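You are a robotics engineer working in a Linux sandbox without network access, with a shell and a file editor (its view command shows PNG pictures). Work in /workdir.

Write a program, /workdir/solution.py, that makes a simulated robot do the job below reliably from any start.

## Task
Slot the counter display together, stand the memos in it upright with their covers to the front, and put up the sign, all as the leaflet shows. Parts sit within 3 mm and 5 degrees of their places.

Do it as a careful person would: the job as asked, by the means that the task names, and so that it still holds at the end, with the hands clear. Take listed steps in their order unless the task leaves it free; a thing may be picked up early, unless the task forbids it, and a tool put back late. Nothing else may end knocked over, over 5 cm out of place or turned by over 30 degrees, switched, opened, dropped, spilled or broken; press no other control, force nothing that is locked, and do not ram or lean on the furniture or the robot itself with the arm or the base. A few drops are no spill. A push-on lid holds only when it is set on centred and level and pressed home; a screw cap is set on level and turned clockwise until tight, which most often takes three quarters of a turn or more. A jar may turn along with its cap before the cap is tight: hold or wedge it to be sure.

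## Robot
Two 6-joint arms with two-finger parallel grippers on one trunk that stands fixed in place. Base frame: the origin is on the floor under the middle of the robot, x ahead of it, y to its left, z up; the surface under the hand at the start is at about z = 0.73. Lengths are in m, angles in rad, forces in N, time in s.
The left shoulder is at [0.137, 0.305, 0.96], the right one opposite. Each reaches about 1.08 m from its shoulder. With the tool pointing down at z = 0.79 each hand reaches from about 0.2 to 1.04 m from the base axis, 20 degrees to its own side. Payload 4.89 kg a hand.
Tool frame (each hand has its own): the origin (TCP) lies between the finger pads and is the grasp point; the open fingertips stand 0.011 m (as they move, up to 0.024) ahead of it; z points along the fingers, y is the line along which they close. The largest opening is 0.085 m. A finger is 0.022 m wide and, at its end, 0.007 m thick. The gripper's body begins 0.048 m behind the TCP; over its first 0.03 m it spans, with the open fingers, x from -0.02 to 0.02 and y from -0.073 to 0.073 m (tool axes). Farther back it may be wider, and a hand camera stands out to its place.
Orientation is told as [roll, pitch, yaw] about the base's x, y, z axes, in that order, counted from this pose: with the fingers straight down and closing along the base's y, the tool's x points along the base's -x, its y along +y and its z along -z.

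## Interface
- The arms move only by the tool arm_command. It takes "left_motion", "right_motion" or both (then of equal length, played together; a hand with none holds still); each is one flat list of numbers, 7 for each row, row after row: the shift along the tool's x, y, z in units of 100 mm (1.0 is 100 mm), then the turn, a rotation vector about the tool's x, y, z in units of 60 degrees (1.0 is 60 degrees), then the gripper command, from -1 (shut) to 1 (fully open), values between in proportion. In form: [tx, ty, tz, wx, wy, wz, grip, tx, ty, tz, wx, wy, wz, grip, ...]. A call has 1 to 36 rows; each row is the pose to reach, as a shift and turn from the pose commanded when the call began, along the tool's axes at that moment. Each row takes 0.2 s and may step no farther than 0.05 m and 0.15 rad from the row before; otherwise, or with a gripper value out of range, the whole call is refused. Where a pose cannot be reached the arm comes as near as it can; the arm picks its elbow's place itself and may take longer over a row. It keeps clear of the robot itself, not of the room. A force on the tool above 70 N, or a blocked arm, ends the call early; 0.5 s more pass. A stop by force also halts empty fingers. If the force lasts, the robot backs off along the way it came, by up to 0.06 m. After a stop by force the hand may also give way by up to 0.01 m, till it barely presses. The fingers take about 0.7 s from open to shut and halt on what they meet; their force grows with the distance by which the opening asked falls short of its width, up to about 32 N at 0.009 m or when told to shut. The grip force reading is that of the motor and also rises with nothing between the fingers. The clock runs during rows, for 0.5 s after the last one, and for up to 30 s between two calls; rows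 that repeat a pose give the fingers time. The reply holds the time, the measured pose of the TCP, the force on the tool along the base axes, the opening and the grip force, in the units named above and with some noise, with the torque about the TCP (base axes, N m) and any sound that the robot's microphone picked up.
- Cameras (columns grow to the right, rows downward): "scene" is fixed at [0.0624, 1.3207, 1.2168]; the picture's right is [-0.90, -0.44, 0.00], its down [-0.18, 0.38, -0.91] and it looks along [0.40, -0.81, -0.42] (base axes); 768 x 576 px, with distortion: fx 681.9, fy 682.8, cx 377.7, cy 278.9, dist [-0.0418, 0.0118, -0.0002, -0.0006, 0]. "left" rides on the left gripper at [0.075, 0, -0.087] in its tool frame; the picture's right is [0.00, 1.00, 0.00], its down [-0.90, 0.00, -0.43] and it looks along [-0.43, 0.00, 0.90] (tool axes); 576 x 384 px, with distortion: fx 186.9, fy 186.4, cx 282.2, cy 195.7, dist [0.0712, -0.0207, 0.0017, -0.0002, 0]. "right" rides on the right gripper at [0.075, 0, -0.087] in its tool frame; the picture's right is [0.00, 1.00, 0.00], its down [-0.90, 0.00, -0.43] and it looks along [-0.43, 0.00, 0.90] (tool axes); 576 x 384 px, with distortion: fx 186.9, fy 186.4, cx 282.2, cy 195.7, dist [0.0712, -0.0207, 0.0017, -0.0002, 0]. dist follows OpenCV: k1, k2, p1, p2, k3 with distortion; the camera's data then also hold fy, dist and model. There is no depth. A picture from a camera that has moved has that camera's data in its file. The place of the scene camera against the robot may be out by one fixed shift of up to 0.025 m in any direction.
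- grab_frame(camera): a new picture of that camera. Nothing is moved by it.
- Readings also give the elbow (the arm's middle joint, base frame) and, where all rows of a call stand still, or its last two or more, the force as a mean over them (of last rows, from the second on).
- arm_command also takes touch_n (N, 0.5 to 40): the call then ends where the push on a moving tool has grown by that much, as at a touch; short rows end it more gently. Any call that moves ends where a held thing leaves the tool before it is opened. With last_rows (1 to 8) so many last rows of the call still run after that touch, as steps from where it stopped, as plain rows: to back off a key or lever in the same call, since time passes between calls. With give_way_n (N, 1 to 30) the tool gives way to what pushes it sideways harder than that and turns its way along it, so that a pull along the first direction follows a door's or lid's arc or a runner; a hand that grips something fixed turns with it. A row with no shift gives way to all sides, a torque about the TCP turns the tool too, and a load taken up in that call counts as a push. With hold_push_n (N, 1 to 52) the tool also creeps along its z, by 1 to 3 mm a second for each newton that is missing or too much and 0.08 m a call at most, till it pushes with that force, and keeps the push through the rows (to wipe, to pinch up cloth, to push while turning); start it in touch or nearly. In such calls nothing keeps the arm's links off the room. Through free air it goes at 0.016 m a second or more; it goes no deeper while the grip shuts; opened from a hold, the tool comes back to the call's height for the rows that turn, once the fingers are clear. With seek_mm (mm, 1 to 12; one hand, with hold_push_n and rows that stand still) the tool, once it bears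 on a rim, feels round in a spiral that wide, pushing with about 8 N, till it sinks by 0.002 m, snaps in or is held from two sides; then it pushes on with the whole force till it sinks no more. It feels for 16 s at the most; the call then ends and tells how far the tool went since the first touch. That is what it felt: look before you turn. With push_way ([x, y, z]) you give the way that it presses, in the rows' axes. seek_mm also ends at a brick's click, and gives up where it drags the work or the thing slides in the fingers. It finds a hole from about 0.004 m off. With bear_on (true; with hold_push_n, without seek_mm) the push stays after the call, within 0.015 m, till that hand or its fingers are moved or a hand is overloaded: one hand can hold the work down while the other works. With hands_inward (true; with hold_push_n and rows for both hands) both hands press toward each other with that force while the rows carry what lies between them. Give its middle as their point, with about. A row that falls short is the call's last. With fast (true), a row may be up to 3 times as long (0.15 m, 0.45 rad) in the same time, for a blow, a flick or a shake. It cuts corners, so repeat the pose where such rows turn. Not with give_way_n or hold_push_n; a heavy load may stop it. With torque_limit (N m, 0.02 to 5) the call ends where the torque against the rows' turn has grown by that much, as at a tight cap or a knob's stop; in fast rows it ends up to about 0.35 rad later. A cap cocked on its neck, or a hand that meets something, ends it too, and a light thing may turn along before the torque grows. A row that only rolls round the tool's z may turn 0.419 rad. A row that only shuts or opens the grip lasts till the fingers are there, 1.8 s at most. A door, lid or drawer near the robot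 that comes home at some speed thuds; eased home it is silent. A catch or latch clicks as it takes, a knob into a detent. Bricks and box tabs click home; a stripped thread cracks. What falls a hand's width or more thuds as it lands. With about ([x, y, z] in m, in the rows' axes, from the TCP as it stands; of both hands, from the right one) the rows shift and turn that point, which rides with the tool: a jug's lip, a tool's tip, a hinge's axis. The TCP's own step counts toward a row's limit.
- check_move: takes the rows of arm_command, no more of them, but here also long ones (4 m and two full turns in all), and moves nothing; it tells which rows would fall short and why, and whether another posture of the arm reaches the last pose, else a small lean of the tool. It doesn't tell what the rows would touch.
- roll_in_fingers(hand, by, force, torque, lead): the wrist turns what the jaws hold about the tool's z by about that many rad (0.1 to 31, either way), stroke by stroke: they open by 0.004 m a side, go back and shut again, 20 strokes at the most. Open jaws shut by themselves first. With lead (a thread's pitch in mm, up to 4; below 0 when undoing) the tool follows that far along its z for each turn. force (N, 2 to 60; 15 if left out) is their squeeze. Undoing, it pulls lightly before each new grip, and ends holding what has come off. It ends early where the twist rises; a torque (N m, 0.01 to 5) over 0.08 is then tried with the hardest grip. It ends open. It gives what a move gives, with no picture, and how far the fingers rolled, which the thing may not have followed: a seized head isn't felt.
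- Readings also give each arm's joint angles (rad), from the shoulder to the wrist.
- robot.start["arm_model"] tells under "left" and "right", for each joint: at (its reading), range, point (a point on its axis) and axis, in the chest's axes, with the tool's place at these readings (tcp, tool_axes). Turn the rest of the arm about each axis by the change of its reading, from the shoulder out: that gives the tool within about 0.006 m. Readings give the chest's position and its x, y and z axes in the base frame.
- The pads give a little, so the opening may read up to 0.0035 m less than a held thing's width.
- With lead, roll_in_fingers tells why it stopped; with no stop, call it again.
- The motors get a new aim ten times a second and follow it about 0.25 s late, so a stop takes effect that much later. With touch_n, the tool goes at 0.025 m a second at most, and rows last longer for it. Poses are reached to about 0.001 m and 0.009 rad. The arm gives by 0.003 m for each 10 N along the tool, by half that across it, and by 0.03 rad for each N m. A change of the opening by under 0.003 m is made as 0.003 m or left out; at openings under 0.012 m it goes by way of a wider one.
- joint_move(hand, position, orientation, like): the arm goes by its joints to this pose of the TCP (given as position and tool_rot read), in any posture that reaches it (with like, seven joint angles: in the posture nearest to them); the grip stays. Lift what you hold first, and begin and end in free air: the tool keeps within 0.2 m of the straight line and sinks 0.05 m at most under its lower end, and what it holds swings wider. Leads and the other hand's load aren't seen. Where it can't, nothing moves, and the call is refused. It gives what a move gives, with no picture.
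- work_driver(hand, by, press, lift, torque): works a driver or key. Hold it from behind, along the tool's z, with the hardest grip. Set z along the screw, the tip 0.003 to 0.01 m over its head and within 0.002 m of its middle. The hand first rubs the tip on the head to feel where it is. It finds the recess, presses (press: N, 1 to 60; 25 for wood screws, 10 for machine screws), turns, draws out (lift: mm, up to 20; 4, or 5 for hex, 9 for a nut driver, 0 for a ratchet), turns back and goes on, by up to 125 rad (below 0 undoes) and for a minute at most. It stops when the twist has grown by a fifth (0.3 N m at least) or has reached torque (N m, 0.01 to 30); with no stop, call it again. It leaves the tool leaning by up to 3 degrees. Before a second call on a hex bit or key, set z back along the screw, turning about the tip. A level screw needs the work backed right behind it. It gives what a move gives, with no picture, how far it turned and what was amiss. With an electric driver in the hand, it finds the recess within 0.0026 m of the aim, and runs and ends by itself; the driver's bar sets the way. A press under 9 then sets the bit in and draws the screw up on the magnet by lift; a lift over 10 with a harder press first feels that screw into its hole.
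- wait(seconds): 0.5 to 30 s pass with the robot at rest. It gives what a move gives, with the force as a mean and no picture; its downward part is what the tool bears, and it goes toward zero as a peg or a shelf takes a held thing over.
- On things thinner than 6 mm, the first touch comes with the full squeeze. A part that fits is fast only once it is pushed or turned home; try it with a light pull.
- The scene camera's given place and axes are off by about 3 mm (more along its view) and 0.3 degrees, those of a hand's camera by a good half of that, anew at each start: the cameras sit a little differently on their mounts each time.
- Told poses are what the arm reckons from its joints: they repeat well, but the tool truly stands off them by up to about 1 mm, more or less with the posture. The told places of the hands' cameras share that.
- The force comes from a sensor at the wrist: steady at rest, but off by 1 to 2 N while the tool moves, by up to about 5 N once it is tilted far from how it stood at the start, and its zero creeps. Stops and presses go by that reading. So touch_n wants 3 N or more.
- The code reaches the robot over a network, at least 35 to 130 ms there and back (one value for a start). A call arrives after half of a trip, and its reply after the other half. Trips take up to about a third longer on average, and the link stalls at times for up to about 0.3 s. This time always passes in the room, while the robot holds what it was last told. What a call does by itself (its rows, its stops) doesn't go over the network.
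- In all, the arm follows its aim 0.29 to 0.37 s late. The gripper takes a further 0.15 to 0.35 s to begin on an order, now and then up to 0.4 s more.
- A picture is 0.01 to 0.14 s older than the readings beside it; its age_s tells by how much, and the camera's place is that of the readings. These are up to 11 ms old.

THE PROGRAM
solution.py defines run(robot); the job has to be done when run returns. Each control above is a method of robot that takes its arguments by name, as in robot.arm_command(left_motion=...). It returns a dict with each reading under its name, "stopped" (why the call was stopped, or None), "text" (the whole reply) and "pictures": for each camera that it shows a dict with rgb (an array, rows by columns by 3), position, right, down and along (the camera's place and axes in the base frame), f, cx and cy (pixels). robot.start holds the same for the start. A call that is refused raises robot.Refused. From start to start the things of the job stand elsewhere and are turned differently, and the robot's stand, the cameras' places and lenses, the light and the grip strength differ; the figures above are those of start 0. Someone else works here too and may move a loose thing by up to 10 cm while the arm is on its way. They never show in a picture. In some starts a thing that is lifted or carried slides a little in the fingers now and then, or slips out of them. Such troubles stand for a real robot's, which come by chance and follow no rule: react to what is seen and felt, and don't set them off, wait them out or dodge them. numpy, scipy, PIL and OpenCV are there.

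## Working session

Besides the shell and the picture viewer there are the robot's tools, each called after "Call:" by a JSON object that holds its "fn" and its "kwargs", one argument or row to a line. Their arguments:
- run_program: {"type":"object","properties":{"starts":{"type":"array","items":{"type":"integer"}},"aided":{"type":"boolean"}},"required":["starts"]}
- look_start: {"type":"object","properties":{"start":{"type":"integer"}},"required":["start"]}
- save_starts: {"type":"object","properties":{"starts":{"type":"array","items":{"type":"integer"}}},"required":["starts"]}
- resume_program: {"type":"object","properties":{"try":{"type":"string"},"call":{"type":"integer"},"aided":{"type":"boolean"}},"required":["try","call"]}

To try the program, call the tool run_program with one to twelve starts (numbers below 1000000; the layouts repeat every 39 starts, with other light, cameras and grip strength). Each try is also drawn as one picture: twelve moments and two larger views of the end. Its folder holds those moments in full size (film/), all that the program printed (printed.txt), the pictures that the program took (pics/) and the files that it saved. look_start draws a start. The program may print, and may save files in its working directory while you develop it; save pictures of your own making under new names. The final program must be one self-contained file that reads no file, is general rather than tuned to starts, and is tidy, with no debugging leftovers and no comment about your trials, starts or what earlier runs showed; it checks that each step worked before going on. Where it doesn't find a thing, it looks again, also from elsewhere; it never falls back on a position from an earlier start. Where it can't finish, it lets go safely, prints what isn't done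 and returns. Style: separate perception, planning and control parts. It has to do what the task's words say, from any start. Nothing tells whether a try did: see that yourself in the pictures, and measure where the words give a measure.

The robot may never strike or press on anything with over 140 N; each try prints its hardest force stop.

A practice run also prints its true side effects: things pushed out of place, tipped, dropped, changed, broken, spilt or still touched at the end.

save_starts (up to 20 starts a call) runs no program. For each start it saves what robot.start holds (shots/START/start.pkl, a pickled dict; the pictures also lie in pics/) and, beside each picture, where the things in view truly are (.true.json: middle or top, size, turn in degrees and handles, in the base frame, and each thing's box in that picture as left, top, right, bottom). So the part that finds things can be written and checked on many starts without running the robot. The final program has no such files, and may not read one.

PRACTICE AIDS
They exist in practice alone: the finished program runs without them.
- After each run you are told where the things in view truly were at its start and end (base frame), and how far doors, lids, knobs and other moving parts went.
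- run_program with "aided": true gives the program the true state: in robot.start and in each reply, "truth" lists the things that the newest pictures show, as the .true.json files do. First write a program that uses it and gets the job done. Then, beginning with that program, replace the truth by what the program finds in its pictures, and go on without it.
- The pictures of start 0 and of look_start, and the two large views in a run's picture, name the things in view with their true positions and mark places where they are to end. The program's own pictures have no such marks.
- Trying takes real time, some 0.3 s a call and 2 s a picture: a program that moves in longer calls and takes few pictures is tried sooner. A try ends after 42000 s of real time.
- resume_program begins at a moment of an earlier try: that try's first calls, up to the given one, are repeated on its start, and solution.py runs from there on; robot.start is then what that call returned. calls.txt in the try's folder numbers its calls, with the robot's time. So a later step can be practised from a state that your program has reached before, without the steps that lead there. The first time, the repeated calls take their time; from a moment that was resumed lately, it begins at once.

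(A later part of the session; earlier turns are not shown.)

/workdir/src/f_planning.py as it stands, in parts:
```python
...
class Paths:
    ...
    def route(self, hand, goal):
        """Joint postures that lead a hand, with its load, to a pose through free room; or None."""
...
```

```bash
cd /workdir
cat > ev.sh <<'EOF'
#!/bin/sh
# ev.sh folder start-regex count [keep-regex] : events after the first line that matches
awk -v p="$2" '$0~p{f=1} f' runs/$1/notes.txt | grep -E "${4:-slid|aimed|==|pressed|sits|TROUBLE|DROP|handover|lifted|lost}" | sed 's/  */ /g; s/\[ /[/g' | cut -c1-${W:-115} | head -$3
EOF
chmod +x ev.sh; for s in 156 158 159 163; do echo "-- $s"; ./ev.sh 015_start$s "== sign" 11; done
```

```text
-- 156
[775] == sign left [22. 0. 123.76 0. 180. 0. ]
[788] lifted [0.6 0.4 -0.4] 0.61 72 0.50 74
[803] aimed (0, 0) [0.25 0.55 -0.11 0.29 -0.03 0.09]
[807] slid False 26.00 [-0.14 -0.12 26.59 0.26 -0.15 0.33] [0.7 1.1 0.4] 0.85
[811] slid True -4.00 [-0.17 -0.09 12.13 0.42 0.27 0.67] [0.9 2. 0.3] 1.03
[815] slid True -4.00 [-0.04 -0.04 12.13 0.4 0.33 0.84] [1.1 1.3 0.9] 0.44
[820] sits sign 0.73 [2.89 0.03 11.4 ] 12.07 [-0.28 1.89 0.23]
[824] pressed left 14 [-0. -0. 145.66] True 0.50 [-0.1 0.8 1. ]
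[828] sits sign 0.73 [2.7 -0.52 11.14] 11.78 [-0.46 1.75 0.42]
[831] pressed left 14 [0. 0. 145.66] True 0.39 [0.1 1.1 1.9]
[835] sits sign 0.73 [2.74 -0.53 11.21] 11.90 [-0.75 1.84 0.51]
-- 158
[777] == sign left [22. 0. 123.76 0. 180. 0. ]
[790] lifted [-0.8 -0.5 -0.5] 0.63 72 0.58 74
[803] aimed (0, 0) [-0.44 -0.33 0.67 -0.35 -0.11 -0.06]
[807] slid False 26.00 [-0.33 0.32 26.06 -0.19 -0.02 -0.15] [-0.3 -0.5 0.5] 0.42
[811] slid True -4.00 [-0.23 0.24 12.25 -0.35 0.1 -0.1 ] [-0.5 -0.1 1.5] 0.38
[815] slid True -4.00 [-0.06 0.08 12.22 -0.35 0.07 -0.15] [-0.3 -0.2 1.5] 0.23
[820] sits sign 0.76 [2.73 -0.26 11.72] 12.56 [0.33 2.32 -0.12]
[824] pressed left 14 [0. 0. 145.66] True -0.12 [-0.3 -0.7 1.4]
[828] sits sign 0.75 [2.82 -0.44 11.65] 12.57 [0.51 2.49 -0.17]
[831] pressed left 14 [-0. 0. 145.66] True 0.12 [-0.3 -0.2 2. ]
[835] sits sign 0.75 [2.82 -0.32 11.79] 12.69 [0.23 2.51 -1.27]
-- 159
[747] == sign left [22. 0. 123.76 0. 180. 0. ]
[759] lifted [0.4 0.3 -0.1] 0.70 72 0.64 74
[772] aimed (0, 0) [0.24 0.24 0.24 -0.01 0.19 -0.18]
[776] slid False 26.00 [0.27 0.2 25.55 -0.05 0.24 -0.08] [0. 0.6 0.1] 0.27
[780] slid True -4.00 [0.3 -0.06 12.42 -0.09 0.32 -0.16] [0.3 0.5 1.4] 0.54
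[784] slid True -4.00 [0.59 0.19 12.34 -0.16 -0.11 -0.11] [0.4 0.7 0.9] 0.44
[789] sits sign 0.80 [2.48 -0.14 11.62] 12.25 [-0. 1.83 -0.15]
[792] pressed left 14 [0. -0. 145.66] True -0.61 [0.2 0.2 1.8]
[796] sits sign 0.81 [2.52 -0.47 11.61] 12.34 [0.55 1.96 -0.23]
[799] pressed left 14 [0. -0. 145.66] True -0.93 [0.2 0.2 1.3]
[803] sits sign 0.81 [2.48 -0.3 11.56] 12.26 [0.48 1.91 -0.35]
-- 163
[793] == sign right [22. 0. 123.76 180. -0. 0. ]
[806] lifted [-1. 0.3 -0.4] 0.64 79 0.62 66
[818] aimed (0, 0) [-0.41 0.17 -0.3 0.06 0.01 0.02]
[822] slid False 26.00 [-0.08 0.05 26.62 0.06 0.21 -0.06] [-0.4 0.6 0.9] 0.41
[826] slid True -4.00 [0.03 -0.43 11.48 -0.21 -0.1 -0.13] [0.2 -0.7 1.2] 0.50
[830] slid True -4.00 [-0.07 -0.33 11.37 -0.27 0.11 -0.18] [0.2 -0.2 0.9] 0.20
[835] sits sign 0.69 [2.44 -0.07 10.7 ] 11.43 [0.21 2.03 0.45]
[838] pressed right 14 [-0. 0. 145.66] True 0.86 [-0.5 0.4 2.7]
[842] sits sign 0.72 [2.54 -0.31 10.85] 11.56 [0.58 1.92 -0.25]
[845] pressed right 14 [0. 0. 145.66] True 0.94 [-0.6 0.5 2. ]
[849] sits sign 0.72 [2.5 -0.3 10.91] 11.65 [0.76 1.97 -0.28]
```

```bash
cd /workdir && ls && wc -l src/*.py && ls runs* 2>/dev/null | tail -30
```

```text
__pycache__
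build.sh
cam.py
crop.py
dv.py
ed.py
ev.sh
ft.py
harness.py
leaf0.pkl
leaf1.pkl
lib0.py
lib1.py
map.py
meas.py
mkres.py
nn.sh
o1.txt
o2.txt
pics
replay_state.py
runs
sheet.py
shots
show.py
solution.py
src
src_v1
src_v2
src_v3
start0
state.py
t1.pkl
t1.py
t2.py
t3.py
t4.py
t5.py
t6.py
t7.py
t8.py
tr.py
v
x_base.py
x_rail.py
x_scan.py
   252 src/a_geometry.py
   221 src/b_kit.py
   239 src/c_vision.py
    82 src/d_survey.py
   186 src/e_scene.py
   410 src/f_planning.py
   139 src/g_control.py
   492 src/h_job.py
    85 src/kin.py
  2106 total
008_start2
008_start23
008_start25
008_start31
008_start6
008_start8
009_start10
010_start10
011_start27
012_start118
012_start124
012_start127
012_start132
013_start156
013_start157
013_start158
013_start159
013_start160
013_start164
013_start167
013_start168
014_start164
015_start156
015_start157
015_start158
015_start159
015_start160
015_start163
015_start167
015_start168
```

```bash
cd /workdir && cat src/h_job.py
```

```text
class Lookout:
    """Moves the arms about the room, and keeps the scene up to date with their cameras."""

    SCANS = ((("right", 0.42, -0.28, 5), ("right", 0.62, -0.14, 15), ("right", 0.42, 0.06, 5),
              ("left", 0.36, 0.58, 5), ("left", 0.54, 0.60, 0), ("left", 0.64, 0.20, 20), ("left", 0.45, 0.28, 0)),
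             (("left", 0.56, 0.42, 10), ("left", 0.42, 0.72, 0), ("left", 0.70, 0.26, 10), ("left", 0.32, 0.40, 15),
              ("right", 0.56, 0.04, 10), ("right", 0.62, -0.32, 0)))
    HIGH = 1.16

    def __init__(self, robot):
        self.rig, self.scene = Rig(robot), Scene()
        self.planner = Planner(self.scene, self.rig.hands)

    def take_route(self, hand, route, duty):
        if route is None:
            raise Trouble("there is no free way for the arm")
        hand.duty = WORKING
        if self.rig.swing(hand, route):
            raise Trouble("the arm was stopped on its way")
        hand.duty = duty

    def move(self, hand, goal):
        self.take_route(hand, self.planner.route(hand, goal), WORKING)

    def park(self, hand):
        if hand.duty is not RESTING:
            self.take_route(hand, self.planner.route(hand, self.planner.rest(hand)), RESTING)

    def travel(self, hand, goal):
        """Take a hand to a pose, with the other one out of the way unless it holds something."""
        if not self.rig.other(hand).load:
            self.park(self.rig.other(hand))
        self.move(hand, goal)

    def post_watcher(self, worker, part, poses, tools):
        """Have the other hand's camera watch a part from the side, if it can."""
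        helper = self.rig.other(worker)
        if helper.duty is not WATCHING:
            helper.asked = WIDEST
            route = self.planner.watch_route(worker, part, poses, tools)
            note('watcher', route and mm(inv(poses[-1]) @ helper.arm.tool(route[-1]) @ pose(CAMERA_PLACE))[:3])
            if route:
                self.take_route(helper, route, WATCHING)

    def pictures(self, worker):
        """Views of the work from the hand that does it, from the one that watches and from the scene camera."""
        watchers = [hand for hand in self.rig.hands if hand.duty is WATCHING]
        return [self.rig.look(worker, firm=True)] + [self.rig.look(camera) for camera in watchers + [None]]

    def look_from(self, points, toward, distance=0.3):
        found = self.planner.overview(points, toward, distance)
        if found is None:
            return []
        self.travel(*found)
        return [self.rig.look(found[0])]

    def look_round(self, root):
        """Close views of a stand from its front and from its back."""
        points = Boxes.join(b.boxes for b in self.scene.group(root)).corners()
        return [view for toward in ((0.15, -0.6, 1), (-0.15, 0.6, 1))
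                for view in self.look_from(points, root.pose[:3, :3] @ toward)]

    def scan(self):
        """Find the stands from high above. Returns the views."""
        rig, hands = self.rig, {hand.side: hand for hand in self.rig.hands}
        views = [rig.view(hand, rig.robot.start["pictures"][hand.side]) for hand in rig.hands]
        for hand in rig.hands:
            rig.go(hand, shifted(hand.aim, (self.HIGH - hand.aim[2, 3]) * UP))
        for hand in rig.hands[::-1]:
            rig.swing(hand, [hand.arm.joints(self.planner.rest(hand))])
        for scan in self.SCANS:
            for side, x, y, tilt in scan:
                self.travel(hands[side], pointing((x, y, self.HIGH), tilt=tilt * DEG))
                views.append(rig.look(hands[side]))
            if self.scene.discover(views):
                return views
        raise Trouble("not found: " + ", ".join(s.name for s in Scene.STANDS if s not in self.scene.stands))

    def survey(self):
        """Find everything, take a close look at the parts, and calibrate the cameras."""
        scene, far, close = self.scene, self.scan(), []
        scene.fit_all(far)
        for shape in (SHORT_RACK, LONG_RACK, UPRIGHT_RACK, BASE, RAIL_RACK):
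            root = scene.stands[shape]
            views = self.look_round(root)
            if not scene.track(views, root, spread(15, 6, 0, 0, 0, 2)):
                self.relocate(root)
                far, views = [], self.look_round(root)
            close += views
        scene.read_memos(close)
        scene.read_name_rail(close)
        scene.fit_all(far + close)
        note('mounts', *[mm(h.mount.local) for h in self.rig.hands], *scene.fitter.match(close, scene.bodies))
        for b in scene.stands.values(): note(b.shape.name, mm(b.local), *scene.fitter.match(close, [b]))
        for hand in self.rig.hands:
            self.park(hand)
        scene.align_camera(self.rig.look())
        self.rig.calibrated = True

    def relocate(self, root):
        """Find a stand that may have been moved, looking from one place after another. Returns whether it has."""
        before = root.pose
        views = [self.rig.look()] if self.rig.calibrated else []
        for k, toward in enumerate(((-0.3, 0.4, 1), (-0.3, -0.4, 1), (0.1, 0, 1), (-0.8, 0, 1))):
            views += self.look_from(root.boxes.corners(), toward, 0.42)
            if k and self.scene.find_again(views, root):
                self.scene.track(views, root)
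                return norm(carry(root.pose @ inv(before), root.boxes.corners()) - root.boxes.corners(), axis=1).max() > 0.006
        raise Trouble(f"the {root.shape.name} is not to be found")

    def confirm(self, views, root):
        """Bring a stand up to date. If the views do not show it, find it and have the step planned anew."""
        if not self.scene.track(views, root):
            if self.relocate(root):
                raise Trouble(f"the {root.shape.name} has been moved")
            self.scene.good_share[root.shape] *= 0.8
            raise Trouble(f"the {root.shape.name} was hard to see")

    def watch(self, views):
        """If the views do not show all stands where they were, find them and have the step planned anew."""
        for root, share in self.scene.out_of_place(views):
            if self.relocate(root):
                raise Trouble(f"the {root.shape.name} has been moved")
            self.scene.least_share[root.shape] = 0.8 * share
            raise Trouble(f"the {root.shape.name} was hard to see")


class Job(Lookout):
    """Works through the leaflet's steps: look, plan, move, check."""

    TRIES = 10
    PRESSES = (14, 14, 14, 18, 18, 22, 26, 30)
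    HELD_PLAY = spread(1, 0.15, 1, 0.2, 0.7, 0.2)
    IN_PLANE = np.array([1, 0, 1, 0, 1, 0])
    NUDGES = ((0, 0), (0, 0), (0, 1), (0, -1), (1, 0), (-1, 0), (0, 0), (0, 2), (0, -2))

    def __init__(self, robot):
        super().__init__(robot)
        self.steps = leaflet_steps()
        self.fallen = {}

    def holder(self):
        return next((hand for hand in self.rig.hands if hand.load), None)

    def close_on(self, pick, goal):
        """Bring the open fingers from near by over a part, and shut them on it."""
        rig, hand, part = self.rig, pick.hand, pick.part
        if rig.go(hand, goal, 0.01, touch_n=5):
            raise Trouble("the fingers met something")
        rig.settle(hand, goal, lambda tool: norm(twist(inv(goal) @ tool) / spread(3, 0.6, 3, 0.6, 1, 0.6)))
        rig.grip(hand, 0)
        note('gripped', hand.opening * 1000, hand.force, mm(inv(goal) @ hand.pose))
        if hand.opening < THINNEST:
            raise Trouble("the fingers shut on nothing")
        held = inv(pick.grasp) @ untwist(twist(pick.grasp @ inv(hand.pose) @ part.pose) * self.IN_PLANE)
        part.hand_to(hand.frame, self.HELD_PLAY)
        part.local = part.seat = held
        hand.load = part

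    def approach(self, pick):
        """Bring a hand over the part that it is to take, and look. Returns the last view."""
        hand, part = pick.hand, pick.part
        root = part.lineage()[-1]
        hand.asked = HANDLING[part.shape].approach * MM
        self.travel(hand, self.planner.highest(hand, part.pose @ pick.grasp, 0.09))
        views = self.pictures(hand)
        self.confirm(views[:1], root)
        self.watch(views)
        if self.rig.go(hand, shifted(part.pose @ pick.grasp, Planner.LIFT * UP), 0.02, touch_n=5):
            raise Trouble("the hand met something")
        view = self.rig.look(hand, firm=True)
        self.confirm([view], root)
        return view

    def take(self, pick, step, attempt):
        """Take a part out of its rack, or out of the display where it sits badly."""
        rig, scene, hand, part = self.rig, self.scene, pick.hand, pick.part
        found = part.local
        before = self.approach(pick)
        stand, seat, play = part.parent, part.seat, part.play
        others = [b for b in scene.group(stand) if b is not part]
        shown = scene.fitter.match([before], others)
        lean = twist(inv(seat) @ part.local)
        note('lean', lean / ([MM] * 3 + [DEG] * 3))
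        goal = stand.pose @ seat @ untwist(lean * self.IN_PLANE) @ pick.grasp
        step.origin = stand, seat, play
        self.close_on(pick, goal)
        if part.shape is SIGN:
            # Leaning outward, the post wedges in its hole and lifts the light rack.
            rig.go(hand, part.pose @ pose((0, 0, 0.01), (0, (-1.5 - attempt % 2) * DEG - lean[4], 0))
                   @ pose((0, 0, -0.01)) @ inv(part.local))
        rig.go(hand, shifted(hand.aim, (step.entry + 0.006 if stand.shape is BASE else Planner.LIFT) * UP), 0.008)
        still = scene.fitter.match([rig.look(hand, firm=True)], others)
        note('lifted', hand.force, *shown, *still)
        if still.share < 0.4 * shown.share and stand.shape is not BASE:
            rig.go(hand, goal, 0.005, touch_n=6)
            self.let_go(hand, stand, seat, play)
            raise Trouble(f"the {stand.shape.name} came along")

    def let_go(self, hand, stand, seat, play):
        """Leave the held part in a seat of a stand, and draw the hand up."""
        part, hand.load = hand.load, None
        part.parent, part.local, part.seat, part.play = stand, seat, seat, play
        self.rig.grip(hand, HANDLING[part.shape].release * MM)
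        self.rig.go(hand, self.planner.highest(hand, hand.aim, 0.04), 0.012)

    def find_load(self, views, hand):
        """Find how the part now sits in the fingers. Returns how far it has slid or turned there."""
        part, span = hand.load, spread(10, 0, 14, 0, 8, 0)
        before, pivot = part.boxes.corners(), pose(inv(part.local)[:3, 3])
        if self.scene.locate(views, part, span, pivot) < 0.45:
            turns = [pivot @ pose(turn=turn * DEG * Y) @ inv(pivot) for turn in (-45, -30, -15, 15, 30, 45)]
            self.scene.locate(views, part, span, pivot, part.local @ turns)
        part.seat = part.local
        return norm(part.boxes.corners() - before, axis=1).max()

    def hand_over(self, giver, step):
        """Pass the part to the other hand, which can bring it to its seat."""
        meeting = self.planner.meeting(giver.pick(), step)
        if meeting is None:
            raise Trouble("neither hand can bring the part to its seat")
        rig, (held_out, pick), part = self.rig, meeting, giver.load
        note('handover', mm(held_out), mm(pick.grasp))
        self.travel(giver, held_out)
        pick.hand.asked = HANDLING[part.shape].approach * MM
        self.travel(pick.hand, backed(part.pose @ pick.grasp, 0.05)[0])
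        part.play = spread(1, 1, 1, 0.3, 0.7, 0.3)
        self.find_load(self.pictures(pick.hand), giver)
        rig.go(pick.hand, backed(part.pose @ pick.grasp, 0.035)[0])
        self.close_on(pick, part.pose @ pick.grasp)
        giver.load = None
        rig.grip(giver, HANDLING[part.shape].approach * MM)
        rig.go(giver, backed(giver.aim, 0.05)[0], 0.015)

    def sight(self, hand, clear):
        """Measure the held part against the display. Returns how far it has moved in the fingers.

        Only while it is clear of the display is a stand searched for that is not where it was.
        """
        scene, base, views = self.scene, self.scene.stands[BASE], self.pictures(hand)
        if clear:
            self.confirm(views, base)
            self.watch(views)
        else:
            scene.track(views, base)
        moved = self.find_load(views, hand)
        doubts = scene.fit(views, scene.group(base) + [hand.load])
        note('held', moved * 1000, mm(inv(hand.load.seat) @ hand.load.local), doubts[hand.load] / ([MM] * 3 + [DEG] * 3))
        return moved

    def setting(self, hand, step):
        setting = self.planner.setting(hand.pick(), step)
        if setting is None:
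            raise Trouble("the part cannot be brought to its seat as it is held")
        return setting

    def bring(self, hand, step):
        """Bring the part to just over its seat, with the other hand watching."""
        part, base = hand.load, self.scene.stands[BASE]
        seat = base.pose @ self.setting(hand, step).seat
        top = max(b.boxes.corners()[:, 2].max() for b in self.scene.group(base))
        self.travel(hand, self.planner.highest(hand, seat @ inv(part.local), top + 0.025 - seat[2, 3]))
        poses = np.array([part.pose, *raised(seat, step.entry, 0)])
        self.post_watcher(hand, part, poses, poses @ inv(part.local))
        self.sight(hand, clear=True)
        over = base.pose @ self.setting(hand, step).seat @ step.way_in(step.entry + 0.006)
        if self.rig.go(hand, over @ inv(part.local), 0.01, touch_n=4):
            raise Trouble("the part met something over its seat")

    def height(self, step):
        """How high the step's part stands over its seat."""
        return (inv(self.scene.stands[BASE].pose @ step.home) @ step.part.pose)[2, 3]

    def aim(self, hand, step, nudge):
        """Set the held part exactly over the mouth of its seat, or a nudge beside it."""
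        part, slack = hand.load, np.array(FITS[step.shape].slack) * MM
        points = part.shape.boxes.corners() * (1, 0, 0.5)
        aimed = self.scene.stands[BASE].pose @ step.home @ pose((*(1.5 * slack * nudge), 0)) @ step.way_in(step.entry + 0.004)
        self.rig.settle(hand, aimed @ inv(part.local),
                        lambda tool: (abs(carry(inv(aimed) @ tool @ part.local, points) - points)[:, :2] / slack).max())
        note('aimed', nudge, mm(inv(aimed) @ part.pose))

    def slide(self, hand, step, goal):
        """Move the held part along its way in to a height, and look. Returns whether it went as it should."""
        fit, start, seat = FITS[step.shape], self.height(step), self.scene.stands[BASE].pose @ step.home
        planned = seat @ step.way_in(start)
        error = twist(inv(planned) @ hand.load.pose) * fit.steer * (start < step.entry - 0.01)
        way = np.linspace(start, goal, int(abs(start - goal) / 0.0015) + 2)[1:]
        shares = ramp(abs(way - start), 0, min(0.004, abs(goal - start)))
        met = self.rig.follow(hand, [seat @ step.way_in(h) @ untwist(-share * error) @ inv(planned) @ hand.aim
                                     for h, share in zip(way, shares)], touch_n=fit.push)
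        moved = self.sight(hand, clear=False)
        note('slid', bool(met), goal * 1000, mm(inv(self.scene.stands[BASE].pose @ step.home) @ hand.load.pose), hand.force, moved * 1000)
        return moved < 0.003 and self.height(step) < start - 0.0015

    def insert(self, hand, step, early):
        """Lower the part into its seat from halt to halt. Returns whether it got far enough to be let go."""
        fit = FITS[step.shape]
        goals = [halt * MM for halt in fit.halts if halt * MM > early + 0.004] + [early or -0.004]

        def descend():
            for goal in goals:
                while self.height(step) > max(goal + 0.003, 0.0012):
                    if not self.slide(hand, step, goal):
                        return

        descend()
        for _ in range(fit.lifts):
            if fit.engaged * MM < self.height(step) < step.entry - 0.01:
                self.slide(hand, step, self.height(step) + 0.014)
                descend()
        return self.height(step) < fit.engaged * MM

    def withdraw(self, hand):
        """Lift a hand straight up until it, and what it holds, is clear of everything."""
        heights = np.arange(0, 0.13, 0.004)
        gaps = hand.tool().gaps_at(raised(hand.aim, *heights), self.scene.obstacles([hand.load]), 0.01)
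        height = heights[gaps < 0.003].max(initial=0) + 0.008
        self.rig.go(hand, self.planner.highest(hand, hand.aim, height), 0.005)

    def misfit(self, step):
        """How far each corner of the step's part is from its place, in the seat's axes."""
        corners = step.shape.boxes.corners()
        return carry(inv(step.home) @ step.part.local, corners) - corners

    def press(self, step, force):
        """Push the part down with the shut fingertips, at its higher end if it has one. Returns the hand that did it."""
        part, rig = step.part, self.rig
        slope = (inv(step.home) @ part.local)[2, 0]
        x = 0.019 if part.shape is UPRIGHT else 0.09 * np.clip(slope / 0.012, -1, 1) * (part.shape is not SIGN)
        depth = np.clip(self.height(step) + slope * x, 0, 0.014)
        found = self.planner.pressing(part, x, depth)
        if found is None:
            raise Trouble("there is no room to press the part home")
        hand, tool = found
        hand.asked = 0
        (self.move if hand.duty is WORKING else self.travel)(hand, shifted(tool, 0.02 * UP))
        rig.settle(hand, shifted(tool, 0.008 * UP), lambda now: norm((now - tool)[:2, 3]) / 0.001)
        met = rig.lower(hand, 0.01 + depth + force * 0.0003, force)
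        note('pressed', hand.side, force, (inv(part.pose) @ tool)[:3, 3] * 1000, met, (hand.pose - tool)[2, 3] * 1000, hand.force)
        rig.go(hand, self.planner.highest(hand, tool, 0.02), 0.015)
        return hand

    def inspect(self, views, step):
        """Find the step's part in the display, in or over its seat. Returns whether it is to be seen there."""
        part = step.part
        share = self.scene.locate(views, part, FITS[part.shape].search, pose(part.shape.boxes.corners().mean(0)), [step.home])
        part.seat = part.local
        note('sits', part.shape.name, share, self.misfit(step).mean(0) * 1000, self.misfit(step)[:, 2].max() * 1000, mm(inv(step.home) @ part.local)[3:])
        return share > 0.35

    def sits_well(self, step, height=0.002):
        misfit, turn = self.misfit(step), twist(inv(step.home) @ step.part.local)[3:]
        return misfit[:, 2].max() < height and norm(misfit.mean(0)) < 0.003 and norm(turn) < 4 * DEG

    def set_in(self, hand, step, attempt):
        """Put the held part in its seat."""
        base = self.scene.stands[BASE]
        self.bring(hand, step)
        for nudge in self.NUDGES[3 * (attempt % 3):][:3]:
            self.sight(hand, clear=True)
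            step.home, early = self.setting(hand, step)
            self.aim(hand, step, nudge)
            if self.insert(hand, step, early):
                self.let_go(hand, base, inv(base.pose) @ step.part.pose, FITS[step.shape].play)
                return
            self.withdraw(hand)
        raise Trouble("the part does not go in")

    def finish(self, hand, step):
        """Look at the part in the display, and press it down for as long as it stands too high."""
        part, fit, before = step.part, FITS[step.shape], np.inf
        for force in (*self.PRESSES, None):
            self.post_watcher(hand, part, part.pose[None], hand.pose[None])
            views = self.pictures(hand)
            self.scene.track(views, part.parent)
            if not self.inspect(views, step):
                raise Trouble("the part is not to be seen in its place")
            unmoved, before = self.height(step) > before - 0.0005, self.height(step)
            if self.sits_well(step, 0.0009 if fit.snug and not unmoved else 0.002):
                part.seat = step.home
                return
            if not (force and fit.snug and before < (fit.engaged + 1) * MM):
                break
            hand = self.press(step, force)
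        step.stuck = True
        raise Trouble("the part does not sit in its place")

    def shift_base(self):
        """Slide the base a little where that brings its seats within easy reach."""
        base, rig = self.scene.stands[BASE], self.rig
        move = self.planner.base_move([step for step in self.steps if not step.done])
        if move is None:
            return
        (pick, goal), hand = move, move[0].hand
        note('shift', hand.side, mm(pick.grasp), mm(inv(base.pose) @ goal))
        self.approach(pick)
        self.close_on(pick, base.pose @ pick.grasp)
        rig.go(hand, shifted(hand.aim, 0.005 * UP))
        rig.go(hand, shifted(goal @ inv(base.local), 0.005 * UP), 0.008)
        rig.go(hand, goal @ inv(base.local), 0.002)
        self.let_go(hand, None, standing(*base.pose[:2, 3], TABLE_Z, heading(base.pose)), None)
        self.confirm(self.pictures(hand), base)

    def find_fallen(self, step):
        """Find a part that has slipped out of the fingers."""
        part, (stand, seat, play) = step.part, step.origin
        views = self.look_round(stand) + [self.rig.look()]
        self.scene.track(views, stand)
        part.parent, part.local, part.seat, part.play = stand, seat, seat, play
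        if self.scene.locate(views, part, spread(10, 0, 14, 0, 8, 0)) < 0.45:
            below = self.fallen[part][:3, 3] * (1, 1, 0) + TABLE_Z * UP + 0.15 * np.r_[np.eye(3)[:2], -np.eye(3)[:2]]
            for toward in ((-0.3, 0.4, 1), (-0.3, -0.4, 1), (0.3, 0, 1)): self.look_from(below, toward, 0.38)
            raise SystemError('dropped')
        self.scene.bodies.append(part)
        del self.fallen[part]

    def carry_out(self, step, attempt):
        """Go on with a step from wherever it stands."""
        if step.part in self.fallen:
            self.find_fallen(step)
        placed = step.part and step.part.parent is self.scene.stands[BASE] and not step.stuck
        if self.holder() is None and not placed:
            kind = step.shape, step.colour
            parts = [step.part] if step.part else [b for b in self.scene.unused() if (b.shape, b.colour) == kind]
            pick = self.planner.fetch(step, parts)
            if pick is None:
                raise Trouble("no hand can bring the part to its seat")
            note('==', step.name, pick.hand.side, mm(pick.grasp))
            step.part = pick.part
            self.take(pick, step, attempt)
            step.stuck = False
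        if self.holder() and self.planner.setting(self.holder().pick(), step) is None:
            self.hand_over(self.holder(), step)
        hand = self.holder() or next((hand for hand in self.rig.hands if hand.duty is WORKING), self.rig.hands[0])
        if hand.load:
            self.set_in(hand, step, attempt)
        self.finish(hand, step)
        step.done = True

    def recover(self):
        """Take note of a part that has been lost, and get the hands free of whatever they have run into."""
        for hand in self.rig.hands:
            if hand.load and hand.opening < THINNEST:
                note('DROP', hand.load.shape.name, mm(hand.load.pose)); self.rig.look(); self.rig.look(hand)
                self.fallen[hand.load] = hand.load.pose
                self.scene.bodies.remove(hand.load)
                hand.load = None
        for hand in self.rig.hands:
            if hand.duty is WORKING:
                if not hand.load:
                    self.rig.grip(hand, max(hand.asked, 0.016))
                self.withdraw(hand)

    def insist(self, name, action):
        """Try something until it works. Returns whether it did."""
        for attempt in range(self.TRIES):
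            try:
                note('STATE', _keep(self))
                if attempt:
                    self.recover()
                action(attempt)
                return True
            except Trouble as trouble:
                print(f"{name}: {trouble}")
                note('TROUBLE', name, trouble)
        return False

    def assemble(self):
        for step in self.steps:
            if not step.done and not self.insist(step.name, lambda attempt: self.carry_out(step, attempt)):
                break
        base = self.scene.stands[BASE]
        views = self.look_round(base) + [self.rig.look()]
        self.scene.track(views, base)
        for step in self.steps:
            if step.done: self.inspect(views, step)
        for hand in self.rig.hands:
            self.park(hand)
        left = [step.name for step in self.steps if not step.done]
        print("Not done: " + ", ".join(left) if left else "The display is complete.")

    def do(self):
        self.survey()
        self.insist("base", lambda attempt: self.shift_base())
        self.assemble()


def run(robot):
    Job(robot).do()
```

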